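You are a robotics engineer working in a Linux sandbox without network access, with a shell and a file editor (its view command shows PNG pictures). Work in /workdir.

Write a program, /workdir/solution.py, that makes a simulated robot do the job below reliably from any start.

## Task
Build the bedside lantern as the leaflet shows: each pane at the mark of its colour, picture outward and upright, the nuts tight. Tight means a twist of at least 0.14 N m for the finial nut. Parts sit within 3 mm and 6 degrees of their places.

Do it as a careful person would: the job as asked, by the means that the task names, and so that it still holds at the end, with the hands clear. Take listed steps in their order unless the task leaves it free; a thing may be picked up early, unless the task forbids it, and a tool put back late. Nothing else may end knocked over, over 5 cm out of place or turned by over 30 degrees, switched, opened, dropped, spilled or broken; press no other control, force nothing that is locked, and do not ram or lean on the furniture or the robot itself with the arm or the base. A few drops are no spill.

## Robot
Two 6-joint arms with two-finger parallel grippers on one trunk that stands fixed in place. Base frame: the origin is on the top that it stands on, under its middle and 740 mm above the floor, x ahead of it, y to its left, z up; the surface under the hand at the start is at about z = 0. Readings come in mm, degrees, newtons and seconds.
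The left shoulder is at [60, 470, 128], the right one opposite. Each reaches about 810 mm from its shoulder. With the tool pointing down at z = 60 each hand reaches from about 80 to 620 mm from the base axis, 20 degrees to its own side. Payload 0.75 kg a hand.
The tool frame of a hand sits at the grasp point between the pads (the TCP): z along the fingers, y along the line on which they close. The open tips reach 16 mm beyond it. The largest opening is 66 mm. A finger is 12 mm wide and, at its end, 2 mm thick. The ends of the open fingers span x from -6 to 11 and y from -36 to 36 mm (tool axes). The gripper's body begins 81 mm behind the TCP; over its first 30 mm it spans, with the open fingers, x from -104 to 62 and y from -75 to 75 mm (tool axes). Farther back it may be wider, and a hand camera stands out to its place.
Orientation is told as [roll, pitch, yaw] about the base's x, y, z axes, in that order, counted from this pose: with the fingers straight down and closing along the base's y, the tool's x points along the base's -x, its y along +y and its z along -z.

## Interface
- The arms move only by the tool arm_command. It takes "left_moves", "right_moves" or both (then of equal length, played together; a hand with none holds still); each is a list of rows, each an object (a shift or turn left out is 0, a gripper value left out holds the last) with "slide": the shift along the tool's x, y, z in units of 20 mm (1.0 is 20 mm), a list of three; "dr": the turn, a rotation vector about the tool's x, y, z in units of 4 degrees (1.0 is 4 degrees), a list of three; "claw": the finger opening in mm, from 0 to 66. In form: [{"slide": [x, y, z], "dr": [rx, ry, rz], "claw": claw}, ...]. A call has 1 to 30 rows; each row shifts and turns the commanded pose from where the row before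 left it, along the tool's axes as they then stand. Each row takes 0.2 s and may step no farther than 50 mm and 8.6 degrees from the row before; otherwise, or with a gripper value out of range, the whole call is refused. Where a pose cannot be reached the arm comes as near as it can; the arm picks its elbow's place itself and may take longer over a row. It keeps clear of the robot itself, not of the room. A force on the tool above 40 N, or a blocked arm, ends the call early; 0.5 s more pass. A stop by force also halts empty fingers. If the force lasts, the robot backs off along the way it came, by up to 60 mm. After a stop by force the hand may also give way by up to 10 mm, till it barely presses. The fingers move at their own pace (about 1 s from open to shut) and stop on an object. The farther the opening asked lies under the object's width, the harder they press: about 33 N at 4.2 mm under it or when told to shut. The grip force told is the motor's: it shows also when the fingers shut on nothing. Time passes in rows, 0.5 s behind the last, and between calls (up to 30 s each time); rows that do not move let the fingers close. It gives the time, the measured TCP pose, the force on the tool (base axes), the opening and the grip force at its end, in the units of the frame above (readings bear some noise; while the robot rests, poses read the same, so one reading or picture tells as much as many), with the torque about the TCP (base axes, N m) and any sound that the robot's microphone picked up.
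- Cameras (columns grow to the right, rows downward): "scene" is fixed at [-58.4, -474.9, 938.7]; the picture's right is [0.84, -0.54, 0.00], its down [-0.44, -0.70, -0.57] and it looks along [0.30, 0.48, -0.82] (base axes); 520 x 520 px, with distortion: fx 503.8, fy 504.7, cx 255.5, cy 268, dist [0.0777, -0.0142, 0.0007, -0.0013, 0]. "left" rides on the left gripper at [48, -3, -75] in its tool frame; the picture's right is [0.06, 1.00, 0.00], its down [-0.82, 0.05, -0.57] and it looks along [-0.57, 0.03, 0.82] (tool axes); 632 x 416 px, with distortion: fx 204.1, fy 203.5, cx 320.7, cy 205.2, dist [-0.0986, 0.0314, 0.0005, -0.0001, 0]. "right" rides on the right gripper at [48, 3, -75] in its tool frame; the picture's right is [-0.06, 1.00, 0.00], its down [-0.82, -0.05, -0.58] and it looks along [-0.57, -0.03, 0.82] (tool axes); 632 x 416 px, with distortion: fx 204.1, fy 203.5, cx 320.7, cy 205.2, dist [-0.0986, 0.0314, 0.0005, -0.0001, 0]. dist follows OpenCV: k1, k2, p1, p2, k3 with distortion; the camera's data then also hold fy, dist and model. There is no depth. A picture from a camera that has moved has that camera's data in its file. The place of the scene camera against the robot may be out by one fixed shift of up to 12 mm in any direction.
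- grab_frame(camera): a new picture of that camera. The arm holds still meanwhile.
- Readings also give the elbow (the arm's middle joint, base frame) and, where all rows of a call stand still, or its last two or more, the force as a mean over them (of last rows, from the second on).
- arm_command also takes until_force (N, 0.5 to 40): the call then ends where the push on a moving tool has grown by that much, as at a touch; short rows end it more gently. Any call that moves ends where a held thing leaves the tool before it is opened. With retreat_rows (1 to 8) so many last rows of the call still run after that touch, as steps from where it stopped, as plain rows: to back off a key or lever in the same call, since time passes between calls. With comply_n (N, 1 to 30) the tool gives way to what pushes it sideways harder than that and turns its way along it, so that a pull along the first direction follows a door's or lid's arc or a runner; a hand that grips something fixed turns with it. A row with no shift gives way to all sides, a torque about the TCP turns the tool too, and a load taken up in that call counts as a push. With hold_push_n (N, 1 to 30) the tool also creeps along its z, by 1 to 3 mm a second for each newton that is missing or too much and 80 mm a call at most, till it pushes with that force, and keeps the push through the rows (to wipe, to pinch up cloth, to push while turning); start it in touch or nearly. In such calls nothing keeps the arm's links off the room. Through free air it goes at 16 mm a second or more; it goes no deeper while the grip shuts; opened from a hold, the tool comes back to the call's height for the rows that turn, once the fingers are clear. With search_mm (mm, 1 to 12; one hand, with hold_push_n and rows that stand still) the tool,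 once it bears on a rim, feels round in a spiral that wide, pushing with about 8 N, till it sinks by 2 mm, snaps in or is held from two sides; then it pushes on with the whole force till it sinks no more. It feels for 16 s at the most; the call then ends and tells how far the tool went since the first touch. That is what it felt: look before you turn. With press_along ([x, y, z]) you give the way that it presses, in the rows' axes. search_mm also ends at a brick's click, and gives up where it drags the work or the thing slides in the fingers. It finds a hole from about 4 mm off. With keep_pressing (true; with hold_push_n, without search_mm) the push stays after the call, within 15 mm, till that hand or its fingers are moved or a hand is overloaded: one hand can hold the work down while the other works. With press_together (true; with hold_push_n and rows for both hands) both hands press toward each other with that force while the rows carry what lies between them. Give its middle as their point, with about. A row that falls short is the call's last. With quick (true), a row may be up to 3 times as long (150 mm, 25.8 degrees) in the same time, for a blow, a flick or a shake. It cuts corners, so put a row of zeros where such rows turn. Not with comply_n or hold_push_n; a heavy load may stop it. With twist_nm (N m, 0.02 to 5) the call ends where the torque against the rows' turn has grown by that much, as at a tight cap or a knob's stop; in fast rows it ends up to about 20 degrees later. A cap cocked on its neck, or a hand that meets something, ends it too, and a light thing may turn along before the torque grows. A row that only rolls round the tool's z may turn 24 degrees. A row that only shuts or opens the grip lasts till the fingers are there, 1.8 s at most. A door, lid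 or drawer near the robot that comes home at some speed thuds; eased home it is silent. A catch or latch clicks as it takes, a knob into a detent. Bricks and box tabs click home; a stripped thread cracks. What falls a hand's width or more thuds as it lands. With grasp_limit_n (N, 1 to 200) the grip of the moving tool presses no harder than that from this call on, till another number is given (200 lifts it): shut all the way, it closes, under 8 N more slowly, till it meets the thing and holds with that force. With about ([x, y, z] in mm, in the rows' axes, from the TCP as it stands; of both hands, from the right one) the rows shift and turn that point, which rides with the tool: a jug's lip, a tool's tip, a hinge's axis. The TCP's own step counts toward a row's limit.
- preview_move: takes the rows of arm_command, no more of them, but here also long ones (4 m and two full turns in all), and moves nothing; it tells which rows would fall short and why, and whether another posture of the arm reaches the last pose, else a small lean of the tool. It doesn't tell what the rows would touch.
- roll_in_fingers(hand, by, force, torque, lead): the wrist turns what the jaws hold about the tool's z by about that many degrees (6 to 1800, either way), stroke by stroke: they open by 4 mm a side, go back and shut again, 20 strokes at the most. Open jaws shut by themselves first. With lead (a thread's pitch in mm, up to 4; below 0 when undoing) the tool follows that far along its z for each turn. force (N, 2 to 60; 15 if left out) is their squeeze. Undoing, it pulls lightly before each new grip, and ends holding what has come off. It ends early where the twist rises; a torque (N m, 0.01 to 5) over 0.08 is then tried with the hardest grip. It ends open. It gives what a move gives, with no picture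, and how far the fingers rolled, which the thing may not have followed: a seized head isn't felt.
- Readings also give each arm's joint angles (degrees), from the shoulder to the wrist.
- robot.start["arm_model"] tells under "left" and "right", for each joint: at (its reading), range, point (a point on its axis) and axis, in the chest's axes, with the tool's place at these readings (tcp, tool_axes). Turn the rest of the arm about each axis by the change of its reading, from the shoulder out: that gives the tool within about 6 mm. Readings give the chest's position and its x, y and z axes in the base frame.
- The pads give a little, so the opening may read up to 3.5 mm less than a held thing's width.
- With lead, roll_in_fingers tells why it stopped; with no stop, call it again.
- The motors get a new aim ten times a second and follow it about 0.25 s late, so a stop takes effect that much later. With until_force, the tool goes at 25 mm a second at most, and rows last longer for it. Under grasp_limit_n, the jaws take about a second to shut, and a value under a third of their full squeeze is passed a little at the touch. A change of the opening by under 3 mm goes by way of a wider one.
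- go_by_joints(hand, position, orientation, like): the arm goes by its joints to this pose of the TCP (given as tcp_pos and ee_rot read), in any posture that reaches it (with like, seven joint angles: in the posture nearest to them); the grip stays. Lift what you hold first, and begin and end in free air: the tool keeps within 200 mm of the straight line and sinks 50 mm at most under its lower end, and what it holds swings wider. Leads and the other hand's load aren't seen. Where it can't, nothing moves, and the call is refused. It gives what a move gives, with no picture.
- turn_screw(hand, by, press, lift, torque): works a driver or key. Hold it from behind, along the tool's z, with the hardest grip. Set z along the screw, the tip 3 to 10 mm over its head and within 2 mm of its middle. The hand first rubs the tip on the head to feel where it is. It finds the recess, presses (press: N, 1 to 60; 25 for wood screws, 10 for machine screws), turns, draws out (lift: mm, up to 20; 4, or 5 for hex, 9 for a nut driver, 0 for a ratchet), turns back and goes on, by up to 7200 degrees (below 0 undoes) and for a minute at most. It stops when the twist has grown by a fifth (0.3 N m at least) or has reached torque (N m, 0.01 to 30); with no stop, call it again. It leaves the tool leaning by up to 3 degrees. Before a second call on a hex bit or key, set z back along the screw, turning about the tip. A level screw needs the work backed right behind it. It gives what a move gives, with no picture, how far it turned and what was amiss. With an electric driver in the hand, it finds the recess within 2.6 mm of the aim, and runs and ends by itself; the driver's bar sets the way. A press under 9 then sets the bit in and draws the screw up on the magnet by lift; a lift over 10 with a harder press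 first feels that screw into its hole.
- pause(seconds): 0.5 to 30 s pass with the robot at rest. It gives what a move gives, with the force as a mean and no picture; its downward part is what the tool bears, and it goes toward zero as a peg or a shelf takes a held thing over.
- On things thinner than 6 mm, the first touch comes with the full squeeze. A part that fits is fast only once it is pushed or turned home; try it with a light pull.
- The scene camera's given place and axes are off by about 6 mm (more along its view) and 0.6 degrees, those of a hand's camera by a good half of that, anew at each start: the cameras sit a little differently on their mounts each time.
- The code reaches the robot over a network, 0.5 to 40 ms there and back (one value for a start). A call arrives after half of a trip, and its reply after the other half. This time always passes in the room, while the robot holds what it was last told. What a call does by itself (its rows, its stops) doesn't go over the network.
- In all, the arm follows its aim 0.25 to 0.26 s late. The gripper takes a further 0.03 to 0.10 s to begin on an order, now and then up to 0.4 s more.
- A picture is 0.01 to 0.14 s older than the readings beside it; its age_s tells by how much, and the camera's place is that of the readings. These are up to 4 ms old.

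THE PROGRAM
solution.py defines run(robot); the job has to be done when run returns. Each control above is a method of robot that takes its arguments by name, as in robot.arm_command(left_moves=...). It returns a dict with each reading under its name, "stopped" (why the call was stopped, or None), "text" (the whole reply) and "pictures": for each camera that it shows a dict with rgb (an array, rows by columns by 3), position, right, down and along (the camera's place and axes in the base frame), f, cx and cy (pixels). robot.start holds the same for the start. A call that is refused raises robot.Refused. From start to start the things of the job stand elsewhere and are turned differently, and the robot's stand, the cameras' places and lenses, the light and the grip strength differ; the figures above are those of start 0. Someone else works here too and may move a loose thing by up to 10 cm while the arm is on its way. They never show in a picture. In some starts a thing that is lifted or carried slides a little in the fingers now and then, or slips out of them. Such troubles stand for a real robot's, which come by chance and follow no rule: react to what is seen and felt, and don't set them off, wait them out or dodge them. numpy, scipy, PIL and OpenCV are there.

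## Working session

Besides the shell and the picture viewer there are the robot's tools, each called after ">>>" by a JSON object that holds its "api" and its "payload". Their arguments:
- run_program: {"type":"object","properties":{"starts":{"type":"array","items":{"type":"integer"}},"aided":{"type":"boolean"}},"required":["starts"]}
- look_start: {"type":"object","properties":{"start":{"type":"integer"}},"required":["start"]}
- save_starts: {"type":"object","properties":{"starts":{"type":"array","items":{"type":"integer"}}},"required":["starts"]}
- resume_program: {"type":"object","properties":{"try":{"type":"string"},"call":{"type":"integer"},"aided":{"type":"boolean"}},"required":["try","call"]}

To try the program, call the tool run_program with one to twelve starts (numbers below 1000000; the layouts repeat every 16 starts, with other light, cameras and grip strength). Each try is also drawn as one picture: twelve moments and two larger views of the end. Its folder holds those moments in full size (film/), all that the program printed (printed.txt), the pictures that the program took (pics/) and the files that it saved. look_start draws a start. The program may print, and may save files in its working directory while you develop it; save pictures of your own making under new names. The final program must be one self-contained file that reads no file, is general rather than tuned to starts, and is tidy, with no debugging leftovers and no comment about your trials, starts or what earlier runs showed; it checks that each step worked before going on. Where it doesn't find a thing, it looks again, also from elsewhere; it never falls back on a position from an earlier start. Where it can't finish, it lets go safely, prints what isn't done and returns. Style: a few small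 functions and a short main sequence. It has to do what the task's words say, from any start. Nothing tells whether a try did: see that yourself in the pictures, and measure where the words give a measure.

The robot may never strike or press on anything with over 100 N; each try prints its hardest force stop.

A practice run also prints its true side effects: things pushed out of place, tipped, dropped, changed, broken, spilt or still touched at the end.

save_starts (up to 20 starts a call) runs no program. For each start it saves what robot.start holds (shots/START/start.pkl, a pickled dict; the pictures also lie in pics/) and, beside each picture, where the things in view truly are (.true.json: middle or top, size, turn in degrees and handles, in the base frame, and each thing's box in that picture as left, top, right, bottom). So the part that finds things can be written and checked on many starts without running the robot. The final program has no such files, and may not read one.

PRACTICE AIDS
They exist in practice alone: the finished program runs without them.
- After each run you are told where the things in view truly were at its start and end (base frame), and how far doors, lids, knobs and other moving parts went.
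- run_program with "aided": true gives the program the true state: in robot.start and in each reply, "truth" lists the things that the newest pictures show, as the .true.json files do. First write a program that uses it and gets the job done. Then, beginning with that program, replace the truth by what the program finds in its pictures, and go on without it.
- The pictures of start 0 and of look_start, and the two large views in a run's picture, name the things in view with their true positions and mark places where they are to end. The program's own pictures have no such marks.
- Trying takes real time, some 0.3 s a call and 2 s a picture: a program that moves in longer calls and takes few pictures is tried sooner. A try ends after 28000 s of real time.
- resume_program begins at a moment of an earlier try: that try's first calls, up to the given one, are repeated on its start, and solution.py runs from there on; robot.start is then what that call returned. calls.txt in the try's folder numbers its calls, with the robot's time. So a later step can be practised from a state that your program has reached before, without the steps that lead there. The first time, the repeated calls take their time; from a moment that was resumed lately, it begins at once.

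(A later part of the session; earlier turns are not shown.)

View /tmp/s.png

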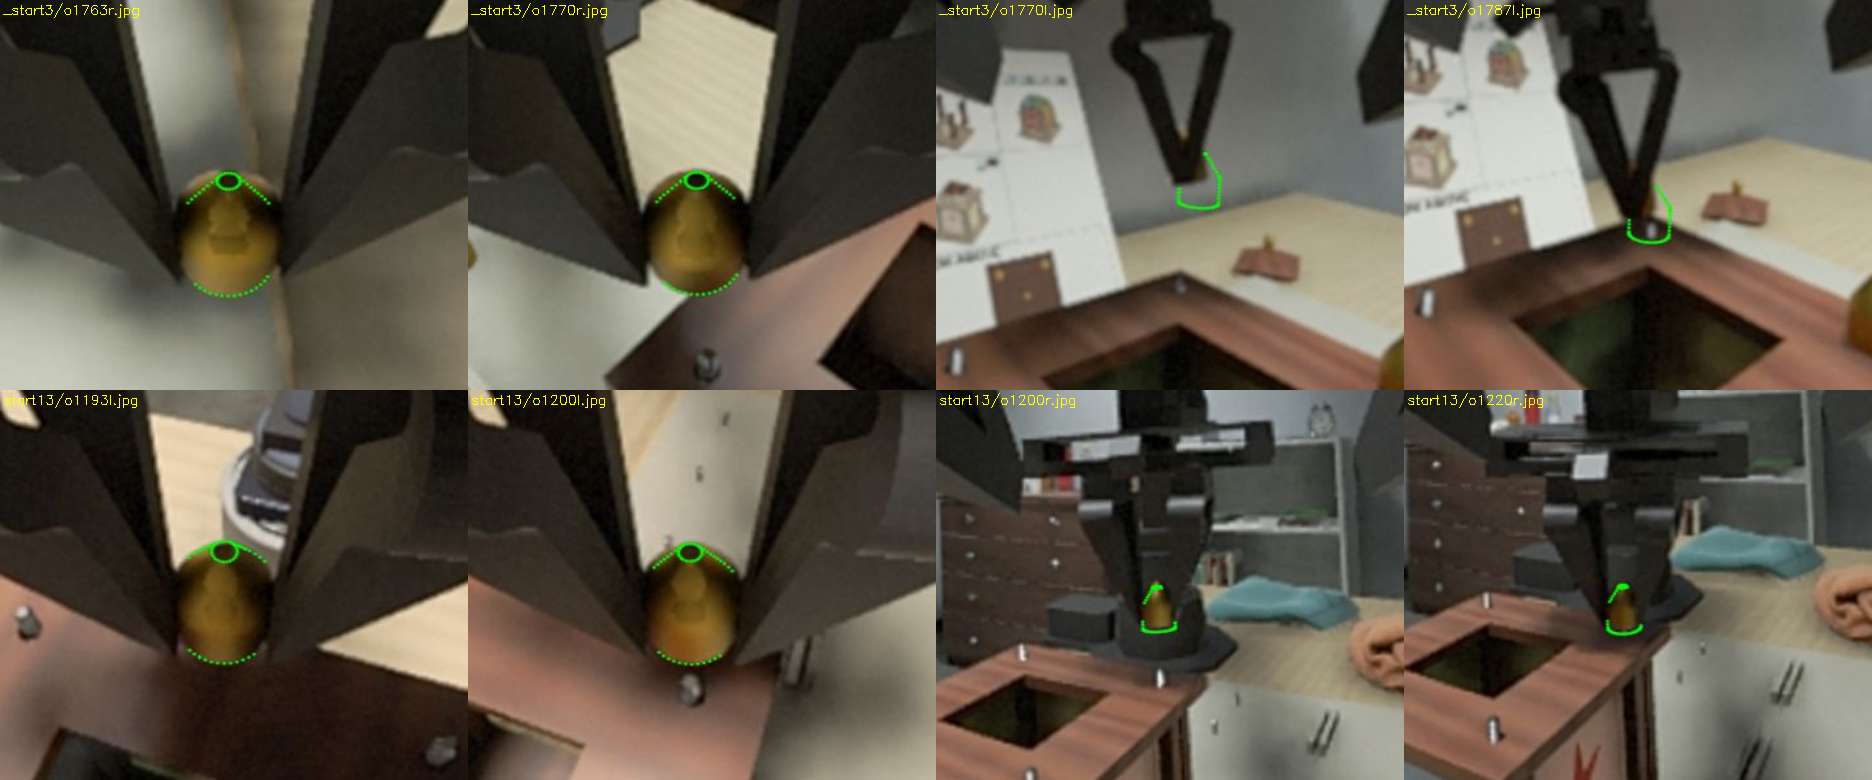

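```bash
cd /workdir/runs; cat > ../tools/lg.sh <<'E'
#!/bin/bash
# lg.sh run from to [grep -v pattern]
awk -v a=$2 -v b=$3 '$1>=a && $1<=b' /workdir/runs/$1/log.txt | grep -v "${4:-zzzz}" | sed 's/post:[0-9./]* \?//g; s/candle:[0-9./]* \?//; s/ gap [0-9.]* $//; s/  */ /g; s/-0\.0/0/g' | cut -c1-160
E
chmod +x ../tools/lg.sh; grep 'PLAN.*pane\|MISHAP' 039_start3/log.txt | head -9 | cut -c1-130;  ../tools/lg.sh 039_start3 560 690 'look'
```

```text
472 PLAN yellow pane [320 171 9] left lean -10.0 effort [0, 4] to [177 9 31] STOP 1.5 s
527 PLAN yellow pane [178 9 31] right lean -10.0 effort [14, 44] to [234 -44 31] last 0.5 s
582 PLAN green pane [320 306 10] left lean -10.0 effort [18, 29] to [288 11 31] last 0.5 s
727 MISHAP in set_down the green pane does not go in
838 MISHAP in set_down the green pane does not go in
855 PLAN green pane [320 305 10] left lean 10.0 effort [0, 53] to [307 16 32] last 0.5 s
1009 MISHAP in set_down the green pane does not go in
1122 MISHAP in set_down the green pane does not go in
1139 PLAN green pane [320 306 10] left lean -10.0 effort [17, 21] to [307 18 31] last 0.6 s
560 carry 120 -> 118.7 [-0.9 -1.9 -1.3 -0.2 0.0 0.2] F [7 13 6]
563 carry 118 -> 118.8 [-0.1 -0.4 0.8 -0.2 0.0 0.0] F [3 7 1]
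564 carry 114 -> 114.0 [0.7 -0.9 0.0 -0.3 -0.1 -0.2] F [6 14 4]
565 carry 110 -> 109.9 [1.3 2.0 -0.1 0.3 -0.2 -0.5] F [6 13 4]
566 carry 102 -> 102.2 [0.4 0.6 0.2 0.0 -0.1 0.2] F [6 13 4]
567 carry 80 -> 81.2 [0.3 -0.3 1.2 -0.1 -0.1 0.1] F [6 11 4]
568 carry 58 -> 57.0 [-0.5 0.1 -1.0 0.1 0.1 0.2] F [5 10 3]
569 carry 36 -> 38.3 [-1.3 0.3 2.3 0.1 0.2 0.1] F [-2 -3 0]
570 carry 36 -> 36.0 [0.2 0 0 0.0 -0.1 0.1] F [1 1 3]
571 carry 8 -> 8.4 [1.4 -0.4 0.4 0.1 0.0 -0.1] F [1 2 3]
572 carry 3 -> 2.6 [0.2 -0.1 -0.4 0.0 0.0 -0.2] F [0 1 2]
573 carry 0 -> 0.7 [-0.1 -0.5 0.7 -0.1 0.1 0.1] F [-0 -0 5]
574 carry -2 -> 0.5 [-1.0 -0.5 2.5 0.0 0.2 0.1] F [-0 -1 8]
578 CHECK_HOLD r t 586.2 gap 1.9 [231.3 -44.6 128.8] [1.5 -0.3 1.5 -0.3 0.1 0.5] true[237 -44 88]y1.0t0 d[3 0 -0]
578 SET_DOWN r t 586.2 gap 1.9 [231.3 -44.6 128.8] [1.5 -0.3 1.5 -0.3 0.1 0.5] true[237 -44 88]y1.0t0 d[3 0 -0]
582 RELEASE r t 591.8 gap 18.9 [231.7 -45.4 186.4] [0 -55.0 22.0 0 0 -90.0] true[237 -44 88]y1.0t0 d[4 1 -1]
582 DONE yellow pane t 569.7 cpu 61 base [232.6 9.5 9.1 -0.2 -0.1 1.1]
582 PLAN green pane [320 306 10] left lean -10.0 effort [18, 29] to [288 11 31] last 0.5 s
592 TAKE_HOLD l t 608.1 gap 1.9 [314.1 306.9 105.3] [0 0 -0.9 0.0 -0.4 0.5] true[321 305 66]y-90.0t4 d[4 -1 -1]
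594 carry 6 -> 4.0 [-0.1 1.0 -2.0 -0.1 -0.1 -0.2] F [0 -0 -5]
595 carry 14 -> 15.0 [-0.5 0.7 1.0 0.2 0.5 -0.1] F [0 -0 -5]
596 carry 25 -> 24.9 [0.0 1.2 -0.1 0.5 -0.1 0.3] F [0 -0 -5]
597 carry 51 -> 51.6 [-0.6 -0.5 0.6 0.0 0 0.3] F [0 0 -5]
599 CHECK_HOLD l t 613.0 gap 1.9 [315.2 307.4 156.7] [1.2 -0.1 5.3 0.9 2.5 -0.2] true[322 305 118]y-89.0t4 d[3 0 5]
601 WATCH r t 626.9 gap 65.9 [411.0 -107.9 263.7]
605 CHECK_HOLD l t 619.7 gap 1.9 [284.1 13.6 289.8] [0.2 0 0.7 0.3 0.3 -0.1] true[290 12 251]y91.0t3 d[5 -1 1]
606 carry 138 -> 133.5 [2.8 -1.1 -4.5 0.1 0 0] F [2 -2 4]
607 carry 130 -> 128.4 [0.0 -1.0 -1.6 0.4 0.1 -0.2] F [7 -15 6]
610 carry 124 -> 124.1 [0.1 -0.3 0.1 0.1 0 -0.1] F [7 -14 6]
611 carry 120 -> 120.1 [-0.4 1.1 0.1 0.1 0 0.0] F [7 -14 6]
614 carry 118 -> 120.3 [-0.4 0.8 2.3 0 0 0.0] F [3 -7 2]
619 carry 114 -> 115.9 [2.7 -1.9 1.9 -0.5 -0.4 0.2] F [-3 6 -4]
620 carry 110 -> 114.9 [1.6 -1.5 4.9 -0.6 -0.3 0.2] F [6 -12 7]
621 carry 110 -> 114.0 [1.7 -1.4 4.0 -0.8 -0.4 0.1] F [5 -7 13]
625 CHECK_HOLD l t 640.0 gap 1.9 [287.7 9.9 241.8] [0.7 -0.3 0.6 0.7 0.3 -0.3] true[293 10 203]y91.0t2 d[6 -1 1]
627 carry 120 -> 119.5 [-0.5 -0.9 -0.5 -0.3 -0.1 0.0] F [-5 11 -6]
628 carry 151 -> 150.7 [0.3 -0.4 -0.3 0.2 0.0 -0.2] F [-6 12 -8]
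632 CHECK_HOLD l t 643.8 gap 1.9 [287.2 9.2 279.3] [0.5 -0.1 0.3 0.4 -0.4 -0.1] true[293 9 240]y91.0t1 d[6 -1 -0]
633 carry 138 -> 137.8 [-0.1 0.6 -0.2 0.1 -0.1 -0.1] F [8 -15 7]
634 carry 130 -> 130.3 [0 0.0 0.3 0.2 0.0 0.1] F [7 -15 6]
637 carry 124 -> 123.7 [0.5 -0.4 -0.3 0.0 0.1 0.1] F [7 -14 6]
638 carry 120 -> 120.4 [0.0 0.3 0.4 0 0.1 0.1] F [8 -14 6]
641 carry 118 -> 118.0 [0.7 -0.6 0.0 -0.2 -0.1 -0.2] F [7 -13 5]
647 carry 114 -> 115.0 [1.5 -1.1 1.0 -0.3 -0.2 0.3] F [1 -0 8]
648 carry 110 -> 114.5 [0.9 -1.6 4.5 -0.7 -0.5 0.1] F [7 -12 10]
649 carry 110 -> 112.1 [0.6 2.4 2.1 0.1 0.0 0] F [-3 10 8]
650 carry 110 -> 111.8 [1.7 2.3 1.8 0.3 0.0 0.1] F [-3 12 8]
651 carry 102 -> 110.6 [2.4 0.8 8.6 -1.0 -0.6 0.5] F [4 -2 15]
655 CHECK_HOLD l t 659.1 gap 1.9 [287.7 12.4 238.1] [-0.5 -0.1 -2.2 0.3 -0.5 0] true[293 11 200]y92.0t6 d[5 -1 -2]
657 carry 120 -> 120.8 [1.9 1.2 0.8 -0.2 -0.3 0.2] F [-5 12 -7]
658 carry 151 -> 150.6 [-1.4 -1.8 -0.4 -0.1 0.2 -0.6] F [-7 12 -8]
662 CHECK_HOLD l t 663.0 gap 1.9 [286.2 7.8 275.6] [1.6 -0.1 -0.2 0.5 -4.7 -0.1] true[292 7 237]y91.0t5 d[6 -1 0]
663 carry 138 -> 139.1 [-0.7 -0.5 1.1 -0.3 -0.1 0.1] F [-4 8 -5]
664 carry 130 -> 128.8 [-0.7 0.5 -1.2 0.5 0.1 0.2] F [7 -16 7]
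667 carry 124 -> 124.4 [0.1 -0.2 0.4 0.2 -0.1 -0.3] F [7 -16 6]
668 carry 120 -> 119.5 [-0.1 0.5 -0.5 0 0.1 0.0] F [8 -16 6]
671 carry 118 -> 119.4 [0.2 -0.1 1.4 -0.1 0.1 0.0] F [6 -14 6]
672 carry 114 -> 115.6 [2.1 -0.4 1.6 0 -0.2 0.2] F [6 -12 8]
673 carry 110 -> 116.0 [1.4 0.0 6.0 -0.7 -0.6 0.1] F [6 -12 11]
674 carry 110 -> 114.2 [0.0 -1.9 4.2 -0.7 -0.3 -0.1] F [-5 8 5]
675 carry 110 -> 112.6 [-1.3 -3.0 2.6 -0.7 0 -0.7] F [-3 4 8]
676 carry 110 -> 97.9 [-0.5 2.2 -12.1 1.4 0.6 1.0] F [2 -5 4]
677 carry 102 -> 98.6 [0.6 3.1 -3.4 0.8 0.1 0.4] F [7 -15 6]
678 carry 80 -> 80.2 [1.5 2.1 0.2 0.0 0.2 0.3] F [8 -12 4]
679 carry 58 -> 60.8 [2.3 1.7 2.8 -0.2 -0.1 0.2] F [6 -8 6]
680 carry 58 -> 57.5 [3.1 1.0 -0.5 -0.1 -0.2 0.0] F [1 4 4]
681 carry 36 -> 38.1 [3.5 -0.6 2.1 -0.2 -0.2 0.3] F [4 -1 6]
682 carry 36 -> 36.9 [3.1 0.7 0.9 -0.1 -0.2 0.4] F [8 -8 5]
683 carry 8 -> 8.0 [3.6 1.9 0.0 0.1 -0.1 0.4] F [5 1 6]
684 carry 3 -> 1.3 [3.1 2.0 -1.7 0.3 0 0.4] F [5 1 6]
685 carry 0 -> -0.7 [3.1 1.2 -0.7 0.0 -0.2 0.3] F [10 -6 6]
686 carry -2 -> -0.9 [3.3 0.5 1.1 -0.3 -0.3 0.3] F [11 -4 6]
690 CHECK_HOLD l t 684.9 gap 1.9 [289.2 9.2 126.4] [0.6 0 -9.8 0.4 -4.6 -0.3] true[295 12 89]y92.0t1 d[6 1 -8]
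```

```bash
cd /workdir; cat > tools/entry.py <<'E'
import sys,re,glob,numpy as np
D={'pane':116,'post':136,'frame':16}
for kind,depth in D.items():
  print(kind)
  for d in sys.argv[1:]:
    L=[l for l in open(d+'/log.txt') if ' look ' not in l]; cur=None; out=[]
    for i,l in enumerate(L):
        a=l.split()
        if len(a)>2 and a[1]=='PLAN': cur=next((k for k in D if k in l[:30]),None)
        if cur==kind and len(a)>2 and a[1]=='carry' and float(a[2])==depth-2 and float(L[i-1].split()[2] if L[i-1].split()[1]=='carry' else 0)==depth+2:
            v=re.findall(r'\[([-\d. ]*)\]',l)[0].split(); j=i
            while L[j].split()[1]=='carry': j+=1
            low=float(L[j-1].split()[4]); n=j-i
            out.append(f"{v[0]},{v[1]}"+('' if low<3 else f'X{low:.0f}'))
    print(' ',d[-10:],*out)
E
python3 tools/entry.py runs/039_start*
```

```text
pane
  039_start0 -0.1,-0.4 -2.7,1.0 0.6,0.1 -0.4,0.3X115 -0.1,-0.6X5 1.1,1.1 -0.9,-0.9
  039_start1 0.4,0.8X87 2.7,2.1X72 1.3,-1.4X73
  39_start10 1.5,0.5 -2.6,1.1X116 3.1,-0.3 0.4,-1.5X106 1.1,-0.9 1.0,-1.4X115 1.1,0.7X115 0.9,-0.3 -1.2,-0.1 -0.2,-0.5
  39_start13 0.4,0.0 0.5,0.1 0.8,0.6 -0.1,1.3 -1.1,1.0
  039_start2 -0.3,-0.1X6 0.8,0.4 0.3,-0.9 0.6,-0.4 -2.7,-1.4
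  039_start3 0.8,1.0 0.7,-0.9 2.7,-1.9X114 1.5,-1.1X111 2.1,-0.4 -0.2,0.3X115 0.3,-0.2 2.5,-1.0X116 -0.6,0.1X7 -0.3,0.6X112 0.7,-1.3 -0.2,0.6 -0.1,-3.7 -0.2,-0.6 -3.3,-0.3
post
  039_start0 -0.3,-0.7 0.7,0.8 0.6,-1.3 1.1,0.0
  039_start1 1.2,0.7 0.1,-1.1 -0.5,0.2 -0.1,0.5
  39_start10 0.6,1.0 -0.6,-0.2 0.7,-0.1 0.5,0.3 0.1,2.0
  39_start13 0.0,0.0 0.4,1.3X4 -0.2,0.0 0.1,-0.2 0.5,-1.0X119 1.3,-0.4 0.2,0.6
  039_start2 -0.5,0.9 0.8,0.3 -0.8,-0.1 -1.5,0.8
  039_start3 1.1,-3.0 0.5,1.3 -0.6,-0.7 0.6,0.0 0.1,-1.4
frame
  039_start0 1.2,2.1X16 -0.3,2.5X17 -0.5,-0.8X4 -0.5,-0.4
  039_start1
  39_start10 0.1,-0.4
  39_start13 -0.3,-0.2X5 -0.6,0.2
  039_start2 -0.4,-1.5
  039_start3 -0.3,-0.0
```

```bash
cd /workdir/runs; ../tools/lg.sh 039_start0 700 818 'look' | grep -v 'carry \(38\|30\|24\|20\|51\|25\) '; echo; ../tools/lg.sh 039_start0 575 595 'look'
```

```text
703 TAKE_HOLD r t 723.6 gap 40.1 [463.1 -153.4 32.1] [0.1 -0.1 -2.6 0 0.2 0] true[410 -155 25]y-90.0t0 d[1 2 -0]
705 carry 6 -> 3.0 [-1.3 -1.1 -3.0 -0.3 0.2 0] F [1 0 -5]
706 carry 35 -> 35.6 [-0.1 0.1 0.6 0.2 -0.4 0] F [0 1 -5]
708 CHECK_HOLD r t 726.9 gap 40.1 [462.7 -153.2 68.1] [0.6 0 -2.9 -0.1 0.0 0.0] true[410 -155 61]y-90.0t1 d[2 2 -0]
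710 WATCH l t 736.0 gap 66.1 [187.2 114.0 254.9]
714 CHECK_HOLD r t 732.6 gap 40.1 [262.8 -25.9 206.4] [0.6 0.1 -3.1 0.2 0.2 0] true[271 29 198]y169.0t1 d[1 1 -1]
723 carry 18 -> 17.8 [-0.2 0.0 -0.2 -0.2 0.1 0.1] F [6 12 2]
724 carry 14 -> 17.0 [1.2 2.1 3.0 0.5 0.2 0.0] F [5 12 2]
725 carry 14 -> 16.4 [0.1 1.8 2.4 0.3 0.1 -0.4] F [-3 -9 1]
726 carry 14 -> 16.5 [0 1.7 2.5 -0.1 0.2 -0.3] F [2 -1 8]
727 carry 14 -> 16.4 [0 1.7 2.4 -0.2 0.2 -0.3] F [2 -1 12]
731 CHECK_HOLD r t 746.0 gap 40.1 [266.2 -28.1 174.7] [0.6 0.1 -3.2 0.2 -0.2 0] true[276 27 168]y168.0t0 d[2 1 0]
738 CHECK_HOLD r t 749.8 gap 40.1 [264.7 -27.6 210.4] [0.6 0.1 -3.2 0.2 -0.2 0] true[274 28 203]y168.0t0 d[2 1 -1]
747 carry 18 -> 18.4 [0.1 -1.3 0.4 -0.1 -0.1 0.1] F [-5 -10 -4]
749 carry 14 -> 16.9 [-0.3 2.5 2.9 0.6 0.4 -0.2] F [3 6 9]
750 carry 14 -> 16.6 [0 1.7 2.6 0.4 0.2 -0.3] F [2 2 7]
751 carry 14 -> 16.6 [0.1 1.6 2.6 -0.2 0.3 -0.3] F [5 7 11]
755 CHECK_HOLD r t 759.7 gap 40.1 [266.1 -28.4 174.7] [0.7 0.2 -3.2 0.4 -0.5 0.0] true[276 27 168]y168.0t0 d[2 1 -0]
762 CHECK_HOLD r t 763.7 gap 40.1 [265.3 -28.1 210.0] [0.7 0.1 -3.3 0.3 -0.7 0] true[274 27 202]y168.0t0 d[1 1 -1]
771 carry 18 -> 17.7 [0.5 -0.9 -0.3 0.1 -0.1 -0.1] F [4 8 -2]
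774 carry 14 -> 14.4 [-0.5 -0.8 0.4 0.1 0.2 0] F [2 6 1]
775 carry 10 -> 11.5 [-0.1 -0.5 1.5 -0.1 0.0 0] F [-1 -2 -1]
776 carry 8 -> 8.4 [-0.4 -0.6 0.4 -0.2 -0.2 -0.1] F [-2 0 3]
777 carry 3 -> 4.5 [-0.5 -0.5 1.5 -0.1 0.1 0.0] F [4 9 6]
778 carry 0 -> 5.0 [-0.4 -0.6 5.0 0.2 0.8 0.0] F [2 6 9]
779 carry 0 -> 4.4 [-0.4 -0.5 4.4 0.1 0.2 0.0] F [-6 -9 9]
780 carry 0 -> 4.5 [-0.5 -0.6 4.5 0.2 0.5 0.1] F [-0 1 20]
784 CHECK_HOLD r t 778.4 gap 40.1 [265.2 -27.5 162.4] [0.7 0.2 -3.6 0.8 -0.7 0.2] true[274 28 155]y168.0t0 d[1 1 -1]
786 carry 6 -> 3.0 [0.4 -0.8 -3.0 0.1 -0.2 -0.3] F [5 11 1]
787 carry 14 -> 13.4 [0.5 -1.3 -0.6 0.1 -0.2 0.2] F [-0 1 -5]
793 CHECK_HOLD r t 784.5 gap 40.1 [267.4 -29.5 212.0] [0.8 0.1 -3.6 0.9 -0.7 0.2] true[276 26 205]y168.0t1 d[1 1 -1]
802 carry 18 -> 18.2 [0 -0.5 0.2 -0.1 0.0 0.0] F [2 1 1]
803 carry 14 -> 14.7 [-0.5 -0.4 0.7 -0.1 0.0 0] F [1 2 2]
804 carry 10 -> 9.9 [0.3 0.1 -0.1 0.2 -0.3 0.1] F [2 4 3]
805 carry 8 -> 7.1 [-0.2 -0.2 -0.9 0.1 -0.1 0.2] F [4 9 2]
806 carry 3 -> 4.9 [-0.4 -0.2 1.9 0.1 0.1 0] F [5 10 4]
807 carry 0 -> 3.1 [-0.2 -0.4 3.1 0 0.4 0.1] F [3 8 8]
808 carry 0 -> 3.0 [-0.2 -0.4 3.0 -0.1 0.4 0.1] F [-1 -1 10]
809 carry 0 -> 0 [0 -0.2 0 -0.2 0.1 0.0] F [-2 -4 8]
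810 carry -2 -> -0.1 [-0.1 -0.1 1.9 -0.1 0.0 -0.1] F [-1 -1 13]
814 CHECK_HOLD r t 797.7 gap 40.1 [265.3 -27.9 157.8] [0.8 0.2 -3.9 1.0 -1.0 0.1] true[274 27 151]y168.0t0 d[1 1 -1]
814 SET_DOWN r t 797.7 gap 40.1 [265.3 -27.9 157.8] [0.8 0.2 -3.9 1.0 -1.0 0.1] true[274 27 151]y168.0t0 d[1 1 -1]
818 RELEASE r t 803.0 gap 57.2 [264.6 -28.5 196.6] [0.0 0.0 138.0 0 0 -90.0] true[274 27 151]y168.0t0 d[2 1 -0]
818 DONE top frame t 736.0 cpu 78 base [271.4 25.7 9.5 -0.1 0.4 -11.6]

575 carry 118 -> 118.3 [-0.2 0.6 0.3 -0.1 0 -0.2] F [5 -12 4]
577 carry 114 -> 114.5 [-0.1 -0.6 0.5 -0.1 -0.1 0.0] F [4 -12 4]
578 carry 110 -> 109.3 [-0.4 -0.2 -0.7 0 -0.1 0.3] F [4 -10 4]
579 carry 102 -> 101.7 [-0.7 0.5 -0.3 -0.1 0.2 0.0] F [5 -11 3]
580 carry 80 -> 80.2 [0.5 0.7 0.2 0 0 -0.2] F [4 -10 4]
581 carry 58 -> 56.9 [0 -0.2 -1.1 0.2 0 -0.1] F [4 -9 2]
582 carry 36 -> 39.1 [0.2 -0.3 3.1 0.3 0 0.2] F [0 -1 3]
583 carry 36 -> 35.9 [0.3 0.3 -0.1 0.1 0.1 -0.1] F [1 -1 3]
584 carry 8 -> 8.0 [1.0 -0.7 0 -0.2 -0.1 -0.2] F [0 -2 3]
585 carry 3 -> 5.3 [-0.5 1.7 2.3 0.2 0.1 0.1] F [1 -1 12]
589 CHECK_HOLD l t 615.2 gap 1.8 [217.4 36.5 131.8] [-0.3 0.1 -0.5 -0.2 -0.4 -0.2] true[219 38 88]y-101.0t1 d[2 1 -5]
591 carry 6 -> 6.3 [-1.0 0.1 0.3 0.2 0.3 0.1] F [-3 7 -3]
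592 carry 14 -> 14.4 [-0.2 -0.3 0.4 -0.2 0 -0.1] F [-2 4 -4]
593 carry 25 -> 22.1 [0.9 0.3 -2.9 0.1 -0.2 -0.2] F [0 -1 -6]
594 carry 45 -> 45.5 [1.1 -0.1 0.5 0.1 -0.3 0.0] F [1 -1 -6]
595 carry 70 -> 70.8 [0.1 -0.7 0.8 -0.2 0.2 -0.2] F [0 -1 -5]
```

```bash
cd /workdir/runs; grep 'PLAN\|MISHAP\|DONE' 039_start1/log.txt | tail -5 | cut -c1-130; ../tools/lg.sh 039_start1 440 640 'look' | grep -v 'carry \(138\|130\|124\|151\|120\|95\|70\|45\|25\) '
```

```text
319 PLAN post [227 542 9] left lean -0.0 effort [2, 0] to [222 229 27] last 0.2 s
375 DONE post t 391.4 cpu 40 base [275.8 173.0 9.4 -0.1 -0.0 -0.8]
375 PLAN yellow pane [328 374 9] left lean -0.0 effort [0, 0] to [275 118 31] last 0.7 s
490 MISHAP in set_down the base is not where it was
613 MISHAP in set_down the yellow pane does not go in
443 carry 114 -> 115.3 [2.7 2.1 1.3 0.3 -0.6 0.1] F [2 -2 2]
444 carry 110 -> 109.0 [-0.6 -0.2 -1.0 -0.1 0.1 -0.1] F [3 -4 2]
445 carry 102 -> 106.3 [0.8 1.5 4.3 0.4 -0.3 -0.3] F [4 -6 9]
446 carry 102 -> 105.7 [0.4 2.6 3.7 0.6 -0.4 0.3] F [2 -2 8]
447 carry 102 -> 103.6 [-1.0 4.0 1.6 0.3 -0.4 0.7] F [4 -1 10]
448 carry 80 -> 80.3 [-2.6 3.5 0.3 0.1 0.2 0.9] F [4 0 10]
449 carry 58 -> 72.4 [-1.6 21.9 14.4 2.5 -1.5 1.4] F [14 -4 24]
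453 CHECK_HOLD l t 455.8 gap 1.9 [289.1 122.7 206.6] [-4.7 0.7 4.5 -0.6 11.5 -0.5] true[270 118 181]y-3.0t51 d[-24 -4 16]
461 CHECK_HOLD l t 461.9 gap 1.9 [265.2 115.3 282.2] [-2.6 0.4 3.0 -0.2 10.9 -0.1] true[244 111 258]y-4.0t55 d[-21 -4 17]
470 carry 118 -> 118.4 [-0.1 -1.7 0.4 -0.1 -0.1 -0.2] F [-2 2 -1]
474 carry 114 -> 114.3 [1.3 -1.4 0.3 -0.2 0.0 0] F [-0 1 2]
475 carry 110 -> 108.1 [0.1 0.6 -1.9 0 0.1 0] F [4 -7 3]
476 carry 102 -> 105.2 [-0.9 2.4 3.2 0.4 -0.2 0.1] F [4 -7 4]
477 carry 102 -> 103.1 [-0.4 3.5 1.1 0.5 -0.4 0.6] F [4 -2 7]
478 carry 80 -> 83.7 [-2.9 6.1 3.7 0.5 -0.1 0.1] F [5 0 9]
479 carry 80 -> 79.4 [-3.3 3.8 -0.6 0.2 0.2 0.5] F [5 2 9]
480 carry 58 -> 72.8 [-1.5 18.1 14.8 2.0 -1.1 0.7] F [14 -3 24]
484 CHECK_HOLD l t 477.6 gap 1.9 [288.5 121.0 202.0] [-11.4 0 -3.9 -0.3 11.7 0.2] true[268 117 179]y-3.0t59 d[-29 -3 9]
490 MISHAP in set_down the base is not where it was
494 WATCH r t 495.6 gap 66.0 [161.3 210.8 159.0]
498 CHECK_HOLD l t 490.2 gap 1.9 [319.1 380.4 149.9] [-9.1 0.7 -3.1 -0.7 11.1 -0.6] true[318 395 128]y-87.0t60 d[-3 20 12]
499 carry 38 -> 39.1 [-1.5 -0.9 1.0 0.1 0.2 -0.1] F [0 0 3]
500 carry 30 -> 28.6 [-0.2 -1.1 -1.4 -0.1 -0.1 -0.1] F [-0 0 1]
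503 carry 24 -> 24.3 [-0.4 0.3 0.3 0.0 -0.1 -0.1] F [1 1 2]
504 carry 20 -> 20.0 [0 0.6 0.0 0.1 0 -0.2] F [1 0 2]
507 carry 18 -> 18.4 [0.4 0.5 0.5 0.1 0 -0.1] F [-0 -1 2]
509 carry 14 -> 13.9 [0 -0.8 -0.1 -0.2 0.0 0.1] F [-1 1 0]
510 carry 10 -> 11.4 [-0.9 -0.1 1.4 0 0.2 0.0] F [0 -0 2]
511 carry 8 -> 8.3 [-0.1 -0.2 0.3 0.0 0.1 -0.1] F [-0 -0 2]
512 carry 3 -> 2.7 [0.7 0.7 -0.3 0.1 -0.4 0.1] F [-0 0 5]
513 carry 0 -> 0.5 [-1.3 0.2 0.5 0.0 0.1 0.2] F [2 1 7]
514 carry -2 -> -1.5 [-0.8 -0.3 0.5 0 0.4 -0.1] F [1 1 9]
518 CHECK_HOLD l t 506.8 gap 1.9 [322.4 379.6 99.8] [-10.4 0.7 -7.4 -0.8 11.3 -0.4] true[322 395 79]y-86.0t64 d[-3 21 8]
520 carry 6 -> 5.9 [0.1 0.4 -0.1 -0.1 0.0 -0.2] F [-1 -1 -4]
521 carry 14 -> 13.4 [0.1 -0.9 -0.6 0.1 0.0 -0.2] F [0 -0 -5]
523 carry 51 -> 50.5 [0.0 -0.8 -0.5 -0.2 0 -0.1] F [0 0 -5]
527 CHECK_HOLD l t 512.2 gap 1.9 [322.2 380.1 147.5] [-16.4 0.5 -14.2 0.2 8.6 -1.3] true[322 395 127]y-87.0t64 d[-1 27 1]
528 carry 38 -> 38.6 [1.9 0.1 0.7 0.2 -0.3 -0.2] F [1 1 2]
529 carry 30 -> 30.2 [-0.1 0.1 0.2 -0.3 -0.1 0.1] F [0 0 2]
532 carry 24 -> 24.1 [0.4 0.0 0.1 -0.1 -0.1 -0.2] F [-1 -0 2]
533 carry 20 -> 19.9 [-0.2 -0.4 -0.1 0.1 0 -0.1] F [-0 -0 3]
536 carry 18 -> 17.1 [-0.2 -0.4 -0.9 0.1 0.1 0.1] F [2 -0 2]
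537 carry 14 -> 14.8 [-1.1 0.0 0.7 -0.3 0.3 0.1] F [-1 1 2]
538 carry 10 -> 10.3 [0.9 0.2 0.4 0.2 -0.2 -0.1] F [-1 0 2]
539 carry 8 -> 8.0 [-0.9 -0.4 -0.1 0 -0.1 0.3] F [0 0 2]
540 carry 3 -> 4.2 [-0.7 -0.1 1.2 0.0 0.1 0] F [-0 1 8]
541 carry 0 -> 2.2 [-1.6 1.3 2.1 0.3 0.5 -0.1] F [-0 1 12]
545 CHECK_HOLD l t 522.1 gap 1.9 [323.8 384.5 91.4] [-16.7 0.7 -16.7 0.2 8.5 -1.4] true[324 401 74]y-83.0t70 d[-1 28 2]
547 carry 6 -> 5.8 [0.1 0.6 -0.1 0.2 0 0.0] F [-1 -1 -6]
548 carry 14 -> 14.3 [-0.8 -0.8 0.3 -0.1 0.1 -0.1] F [2 0 -5]
550 carry 51 -> 50.5 [0.3 0.3 -0.5 0 -0.2 0.2] F [2 1 -4]
554 CHECK_HOLD l t 527.6 gap 1.9 [323.2 384.8 138.1] [-14.7 0.6 -18.5 -0.8 8.1 -0.4] true[323 401 120]y-83.0t70 d[-2 25 -0]
555 carry 38 -> 36.7 [1.5 -1.6 -1.2 0.0 -0.1 -0.6] F [-0 1 2]
556 carry 30 -> 29.8 [1.0 0.9 -0.1 0.1 -0.3 0.1] F [-1 1 2]
559 carry 24 -> 24.9 [-0.5 1.4 0.9 0 0.1 -0.2] F [0 0 3]
560 carry 20 -> 19.8 [-0.2 0.1 -0.2 0.1 0.1 0] F [0 0 4]
563 carry 18 -> 17.8 [0.8 -0.1 -0.2 0.0 -0.2 0.1] F [-0 0 3]
569 carry 14 -> 14.9 [-2.1 0 0.8 -0.2 0.4 0.1] F [-1 1 1]
570 carry 10 -> 11.2 [-1.7 0.7 1.1 -0.1 0.4 -0.2] F [0 0 2]
571 carry 8 -> 7.8 [0.1 0.5 -0.2 0.4 0.0 0.2] F [-1 -0 2]
572 carry 3 -> 5.3 [-0.9 0 2.3 0.1 0.1 0.4] F [-2 0 8]
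573 carry 3 -> 4.0 [-1.4 1.0 1.0 0 0.4 -0.2] F [-1 0 12]
574 carry 0 -> 0.1 [-0.3 1.1 0.1 0.0 0 -0.7] F [1 -1 8]
575 carry -2 -> -2.0 [-0.5 1.8 0 0.1 0.2 -0.1] F [4 -2 8]
579 CHECK_HOLD l t 542.8 gap 1.9 [323.2 381.5 83.8] [-15.9 -0.3 -23.9 -0.8 7.3 0.3] true[322 398 69]y-80.0t76 d[-2 26 -2]
581 carry 6 -> 6.1 [-0.5 0.7 0.1 0.2 0 -0.1] F [-0 0 -4]
582 carry 14 -> 13.6 [0.2 -0.8 -0.4 -0.2 0 0.2] F [1 -0 -4]
584 carry 51 -> 51.7 [0.3 0.8 0.7 0.1 0.1 0.2] F [1 -1 -4]
588 CHECK_HOLD l t 548.3 gap 1.9 [323.5 383.4 132.1] [-17.9 0.4 -20.9 -0.9 8.2 -0.3] true[322 401 117]y-81.0t77 d[-3 29 0]
589 carry 38 -> 37.8 [1.2 -0.3 -0.1 0.1 -0.1 -0.5] F [0 1 4]
590 carry 30 -> 29.0 [0.8 -0.7 -1.0 0.1 0.2 0.3] F [-2 -0 1]
593 carry 24 -> 24.1 [0.1 0.2 0.1 -0.2 -0.1 -0.2] F [0 0 1]
594 carry 20 -> 21.0 [-0.2 0.2 1.0 -0.2 0 -0.2] F [0 -1 3]
597 carry 18 -> 17.8 [-0.4 -0.7 -0.2 0 0 0.0] F [1 -0 2]
600 carry 14 -> 14.5 [0.1 0.1 0.5 0.2 -0.1 -0.1] F [0 2 2]
601 carry 10 -> 10.7 [-0.2 -0.4 0.7 -0.1 0.1 -0.1] F [0 0 3]
602 carry 8 -> 8.0 [0.4 -0.1 0.1 -0.1 0.1 0.2] F [0 0 2]
603 carry 3 -> 3.4 [0.2 0.8 0.4 0.1 0.1 0.3] F [-0 -0 6]
604 carry 0 -> 2.6 [-0.5 1.6 2.5 0.2 0.1 -0.1] F [-3 -1 14]
608 CHECK_HOLD l t 559.6 gap 1.9 [323.1 384.4 85.1] [-22.6 0.9 -20.6 -1.1 9.8 -0.5] true[322 402 71]y-83.0t77 d[-3 33 1]
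610 carry 6 -> 5.9 [-0.2 0.8 -0.2 0.0 0 0] F [6 -2 -2]
611 carry 14 -> 13.5 [-0.1 -0.6 -0.6 0.2 -0.2 -0.1] F [1 -1 -4]
613 carry 51 -> 51.3 [1.0 -1.3 0.3 -0.3 -0.1 0.1] F [0 -1 -4]
613 MISHAP in set_down the yellow pane does not go in
617 RELEASE l t 570.2 gap 18.9 [321.6 391.2 166.9] [-20.3 170.3 10.4 -4.1 -0.1 179.8] true[322 402 71]y-83.0t77 d[-2 28 3]
617 BACK_OFF l t 570.2 gap 18.9 [321.6 391.2 166.9] [-20.3 170.3 10.4 -4.1 -0.1 179.8] true[322 402 71]y-83.0t77 d[-2 28 3]
624 INSPECT base True [264.8 163.8 8.5] tilt 0 true[262 160 86]y-98.0t0 d[-3 -4 0]
630 INSPECT yellow pane False [327.0 374.3 10.3] tilt 3 true[272 409 22]y-17.0t81 d[-52 35 -46]
```

```bash
cd /workdir/runs; grep 'PLAN\|MISHAP\|STOPPED\|INSPECT' 039_start2/log.txt | grep -v 'PLAN.*\(post\|pane\)' | head -24 | cut -c1-140; grep -h 'left the tool' 039_start*/joints.txt | cut -c1-260; ls 039_start2/pics | head -8
```

```text
56 INSPECT candle True [153.4 -212.7 19.7] tilt 93 true[130 -212 19]y-87.0t90 d[6 1 1]
56 PLAN candle [153 -213 20] right lean 40.0 effort [36, 0] to [120 -200 1] STOP 15.2 s
99 INSPECT candle True [119.9 -199.7 1.4] tilt 0 true[126 -198 29]y-20.0t0 d[6 2 -1]
99 PLAN candle [120 -200 1] right lean -0.0 effort [0, 3] to [256 13 26] last 1.1 s
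696 PLAN top frame [405 -159 20] right lean -0.0 effort [0, 0] to [257 12 147] last 0.3 s
712 STOPPED right stopped in row 7 (right hand): the held thing left the tool; the commanded pose is now the measured one
712 MISHAP in set_down the right arm was stopped on its way
722 INSPECT base True [256.9 12.2 8.9] tilt 0 true[261 15 86]y-180.0t0 d[4 3 0]
729 INSPECT top frame True [410.2 -156.0 15.5] tilt 5 true[429 -150 21]y-90.0t6 d[19 6 1]
729 PLAN top frame [410 -156 16] right lean -0.0 effort [46, 11] to [257 12 147] last 0.6 s
743 MISHAP in check_hold the top frame is not between the fingers
753 INSPECT base True [257.0 12.2 9.1] tilt 0 true[261 15 86]y-180.0t0 d[4 3 -0]
760 INSPECT top frame True [415.3 -158.6 15.2] tilt 7 true[436 -154 21]y-90.0t6 d[21 5 2]
760 PLAN top frame [415 -159 15] right lean -0.0 effort [19, 0] to [257 12 147] last 0.6 s
766 MISHAP in take_hold the top frame is not where it was
776 INSPECT base True [256.6 12.0 9.0] tilt 0 true[261 15 86]y-180.0t0 d[4 3 0]
782 INSPECT top frame True [415.6 -158.7 15.0] tilt 6 true[436 -154 21]y-90.0t6 d[21 5 2]
782 PLAN top frame [416 -159 15] right lean 10.0 effort [46, 3] to [257 12 147] last 0.6 s
800 MISHAP in check_hold the top frame is not between the fingers
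810 INSPECT base True [256.8 12.0 9.1] tilt 0 true[261 15 86]y-180.0t0 d[4 3 -0]
816 INSPECT top frame True [424.4 -165.1 16.5] tilt 6 true[429 -161 21]y-88.0t6 d[5 4 1]
816 PLAN top frame [424 -165 17] right lean -10.0 effort [17, 0] to [257 12 147] last 0.5 s
868 INSPECT nut True [463.1 -290.2 9.1] tilt 0 true[469 -285 21]y90.0t0 d[6 5 -0]
868 PLAN nut [463 -290 9] right lean -0.0 effort [0, 35] to [202 -43 160] last 0.3 s
1906 r 21 1897.3 d [13.55 14.02 -32.53 8.75 8.65 -31.24] lead [0.00 0.00 0.00 0.00 0.00 0.00] q [48 15 91 -24 69 78] p [376.7 -233.2 163.1] F [6 5 1] M [-0.01 0.15 0.01] gap 0.0 25.8 stopped in row 9 (right hand): the held thing left the tool; the commanded po
1820 l 2 1709.3 d [-0.42 0.94 0.16 -0.74 -0.16 0.03] lead [0.00 0.00 0.00 0.00 0.00 0.00] q [-69 25 71 -1 84 -69] p [203.1 70.3 176.5] F [-1 2 -1] M [-0.11 -0.12 -0.01] gap 0.0 19.0 stopped in row 1 (left hand): the held thing left the tool; the commanded pose
1906 l 1 1831.8 d [1.86 0.92 0.42 0.47 0.49 18.12] lead [0.00 0.00 0.00 0.00 0.00 0.00] q [-67 25 70 0 85 76] p [225.3 78.5 178.1] F [0 2 -2] M [-0.16 -0.10 0.01] gap 0.0 18.9 stopped in row 1 (left hand): the held thing left the tool; the commanded pose is no
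1943 l 1 1882.4 d [1.19 1.21 0.24 0.77 0.42 17.63] lead [0.00 0.00 0.00 0.00 0.00 0.00] q [-67 25 70 1 84 29] p [227.7 75.9 175.7] F [1 -2 2] M [0.16 0.13 -0.03] gap 0.0 19.2 stopped in row 1 (left hand): the held thing left the tool; the commanded pose is now
1944 l 2 1883.1 d [0.00 0.00 0.00 0.00 0.00 0.00] lead [0.00 0.00 0.00 0.00 0.00 0.00] q [-67 25 70 1 84 29] p [227.7 75.9 175.7] F [0 -2 2] M [0.15 0.12 -0.02] gap 0.0 18.9 stopped in row 1 (left hand): the held thing left the tool; the commanded pose is now 
1980 l 3 1944.7 d [1.49 0.33 -0.07 0.77 0.09 0.27] lead [0.00 0.00 0.00 0.00 0.00 0.00] q [-66 28 66 1 85 96] p [242.1 65.0 172.5] F [2 -3 1] M [0.13 0.08 0.00] gap 0.0 19.0 stopped in row 2 (left hand): the held thing left the tool; the commanded pose is now 
2012 l 3 2005.7 d [1.20 0.12 0.35 0.44 0.96 -0.53] lead [0.00 0.00 0.00 0.00 0.00 0.00] q [-67 28 66 1 86 19] p [235.4 68.9 175.3] F [1 -1 4] M [-0.06 0.03 0.00] gap 0.0 19.2 stopped in row 1 (left hand): the held thing left the tool; the commanded pose is now
2050 l 1 2069.6 d [0.66 0.62 0.34 0.32 0.54 17.86] lead [0.00 0.00 0.00 0.00 0.00 0.00] q [-66 30 64 -1 87 -1] p [237.5 59.2 171.2] F [1 -4 2] M [0.12 0.14 0.00] gap 0.0 19.3 stopped in row 1 (left hand): the held thing left the tool; the commanded pose is now
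2051 l 2 2070.3 d [0.00 0.00 0.00 0.00 0.00 0.00] lead [0.00 0.00 0.00 0.00 0.00 0.00] q [-66 30 64 -1 87 -1] p [237.5 59.2 171.2] F [1 -2 2] M [0.14 0.13 0.00] gap 0.0 18.8 stopped in row 1 (left hand): the held thing left the tool; the commanded pose is now 
2084 l 2 2144.1 d [1.13 0.72 0.37 0.35 0.56 -0.01] lead [0.00 0.00 0.00 0.00 0.00 0.00] q [-65 32 60 1 88 22] p [255.4 53.3 175.2] F [1 -1 2] M [0.06 0.12 -0.01] gap 0.0 19.0 stopped in row 1 (left hand): the held thing left the tool; the commanded pose is now
712 r 18 731.6 d [0.12 1.14 -26.93 0.16 28.33 4.60] lead [0.00 0.00 0.00 0.00 0.00 0.00] q [37 45 30 5 104 -49] p [455.8 -156.5 222.2] F [3 2 2] M [-0.07 0.19 0.01] gap 0.0 19.5 stopped in row 7 (right hand): the held thing left the tool; the commanded pose is
1423 r 3 1479.6 d [-1.53 0.54 0.64 -0.74 0.40 0.44] lead [0.00 0.00 0.00 0.00 0.00 0.00] q [58 35 55 0 89 -77] p [316.4 -70.6 177.6] F [-3 -4 -3] M [0.22 -0.05 -0.04] gap 0.0 21.9 stopped in row 1 (right hand): the held thing left the tool; the commanded pose 
1474 r 2 1550.0 d [-0.81 0.88 0.58 -0.66 -0.06 -0.31] lead [0.00 0.00 0.00 0.00 0.00 0.00] q [56 35 56 5 89 -130] p [312.0 -68.2 175.5] F [-3 -5 -3] M [0.17 -0.08 -0.02] gap 0.0 23.1 stopped in row 1 (right hand): the held thing left the tool; the commanded po
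1512 r 1 1602.7 d [1.54 0.43 0.10 0.55 -0.29 17.37] lead [0.00 0.00 0.00 0.00 0.00 0.00] q [59 33 59 5 87 128] p [287.0 -59.7 174.9] F [-4 -3 -2] M [0.20 -0.08 0.00] gap 0.0 23.5 stopped in row 1 (right hand): the held thing left the tool; the commanded pose i
1618 r 1 1770.8 d [-0.04 1.55 0.53 -0.29 0.33 17.93] lead [0.00 0.00 0.00 0.00 0.00 0.00] q [56 37 52 4 90 7] p [323.3 -63.4 179.1] F [2 3 2] M [-0.15 0.18 0.00] gap 0.0 22.5 stopped in row 1 (right hand): the held thing left the tool; the commanded pose is no
1685 r 3 1872.5 d [-1.58 1.18 0.84 -0.67 -0.15 -0.06] lead [0.00 0.00 0.00 0.00 0.00 0.00] q [53 39 48 5 91 124] p [346.6 -65.2 177.9] F [2 3 2] M [-0.14 0.18 0.03] gap 0.0 20.5 stopped in row 1 (right hand): the held thing left the tool; the commanded pose is
1724 r 1 1955.3 d [0.63 1.44 0.54 0.20 0.31 17.06] lead [0.00 0.00 0.00 0.00 0.00 0.00] q [56 42 44 5 93 31] p [334.1 -44.9 176.3] F [1 1 1] M [0.01 0.06 -0.03] gap 0.0 23.1 stopped in row 1 (right hand): the held thing left the tool; the commanded pose is now
000_left.json
000_left.png
000_right.json
000_right.png
000_scene.json
000_scene.png
008_left.json
008_left.png
```

```bash
cd /workdir/runs; ../tools/lg.sh 039_start2 696 712 | tail -12; awk '$1>=709 && $1<=712' 039_start2/joints.txt | sed 's/ d \[.*q \[/ q [/' | cut -c1-120;  ../tools/lg.sh 039_start0 1896 1906 look;  awk '$1>=1903 && $1<=1906' 039_start0/joints.txt | sed 's/ d \[.*q \[/ q [/' | cut -c1-120; grep 'INSPECT roof' 039_start0/log.txt | cut -c1-120; cd 039_start2; ls o072[3-9]* o073[0-9]* o074[0-3]*
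```

```text
699 look r top frame:0.84/0.9
699 look r top frame:0.84/0.0
702 look r top frame:0.90/0.2
702 look r top frame:0.90/0.1
706 TAKE_HOLD r t 724.9 gap 40.3 [459.8 -156.7 33.4] [0.1 -0.1 -1.3 0.0 0 -0.1] true[410 -155 25]y-90.0t0 d[5 5 0]
708 carry 6 -> 5.5 [0 -0.1 -0.5 0.1 -0.1 0] F [5 3 -5]
709 carry 35 -> 33.3 [-0.5 -0.7 -1.7 0.0 -0.1 0.1] F [1 1 -6]
711 look r top frame:0.94/4.8
711 look l top frame:0.65/0.2
711 CHECK_HOLD r t 728.3 gap 40.3 [459.5 -157.0 66.8] [0.5 0 -1.5 0 -0.1 -0.1] true[410 -156 58]y-90.0t0 d[5 4 -0]
712 STOPPED right stopped in row 7 (right hand): the held thing left the tool; the commanded pose is now the measured one
712 MISHAP in set_down the right arm was stopped on its way
709 r 4 728.3 q [37 45 59 5 75 -53] p [459.3 -157.3 66.8] F [1 1 -6] M [0.11 -0.21 0.01] gap 40.3 28.8
712 r 18 731.6 q [37 45 30 5 104 -49] p [455.8 -156.5 222.2] F [3 2 2] M [-0.07 0.19 0.01] gap 0.0 19.5 stopped in row 7
1900 TAKE_HOLD r t 1890.5 gap 12.8 [310.6 -410.6 48.1] [-0.5 0.6 -0.6 -0.1 0.1 0] true[315 -412 22]y-30.0t0 d[3 1 -3]
1902 carry 6 -> 2.1 [3.6 -4.8 -3.9 -0.5 -0.4 -0.7] F [-0 -1 -6]
1903 carry 35 -> 34.9 [-0.5 -0.6 -0.1 0.1 0.2 0.3] F [0 0 -6]
1905 CHECK_HOLD r t 1893.5 gap 12.8 [310.0 -409.9 82.6] [-0.4 0.1 -0.3 -0.1 0.0 -0.3] true[314 -412 57]y-29.0t0 d[2 1 -2]
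1906 STOPPED right stopped in row 9 (right hand): the held thing left the tool; the commanded pose is now the measured one
1906 MISHAP in set_down the right arm was stopped on its way
1903 r 4 1893.5 q [35 2 126 -33 60 111] p [310.2 -410.0 83.0] F [0 0 -6] M [0.07 -0.09 0.08] gap 12.8 32.8
1906 r 21 1897.3 q [48 15 91 -24 69 78] p [376.7 -233.2 163.1] F [6 5 1] M [-0.01 0.15 0.01] gap 0.0 25.8 stopped in row
1891 INSPECT roof True [312.6 -413.3 2.9] tilt 0 true[315 -412 22]y-30.0t0 d[2 1 -3]
1923 INSPECT roof False [312.3 -413.3 2.8] tilt 1 true[350 -358 28]y-27.0t9 d[38 55 3]
1975 INSPECT roof True [347.7 -355.9 8.2] tilt 9 true[350 -358 28]y-27.0t9 d[2 1 -2]
o0729r.jpg
o0732r.jpg
o0735r.jpgls: cannot access 'o074[0-3]*': No such file or directory
```

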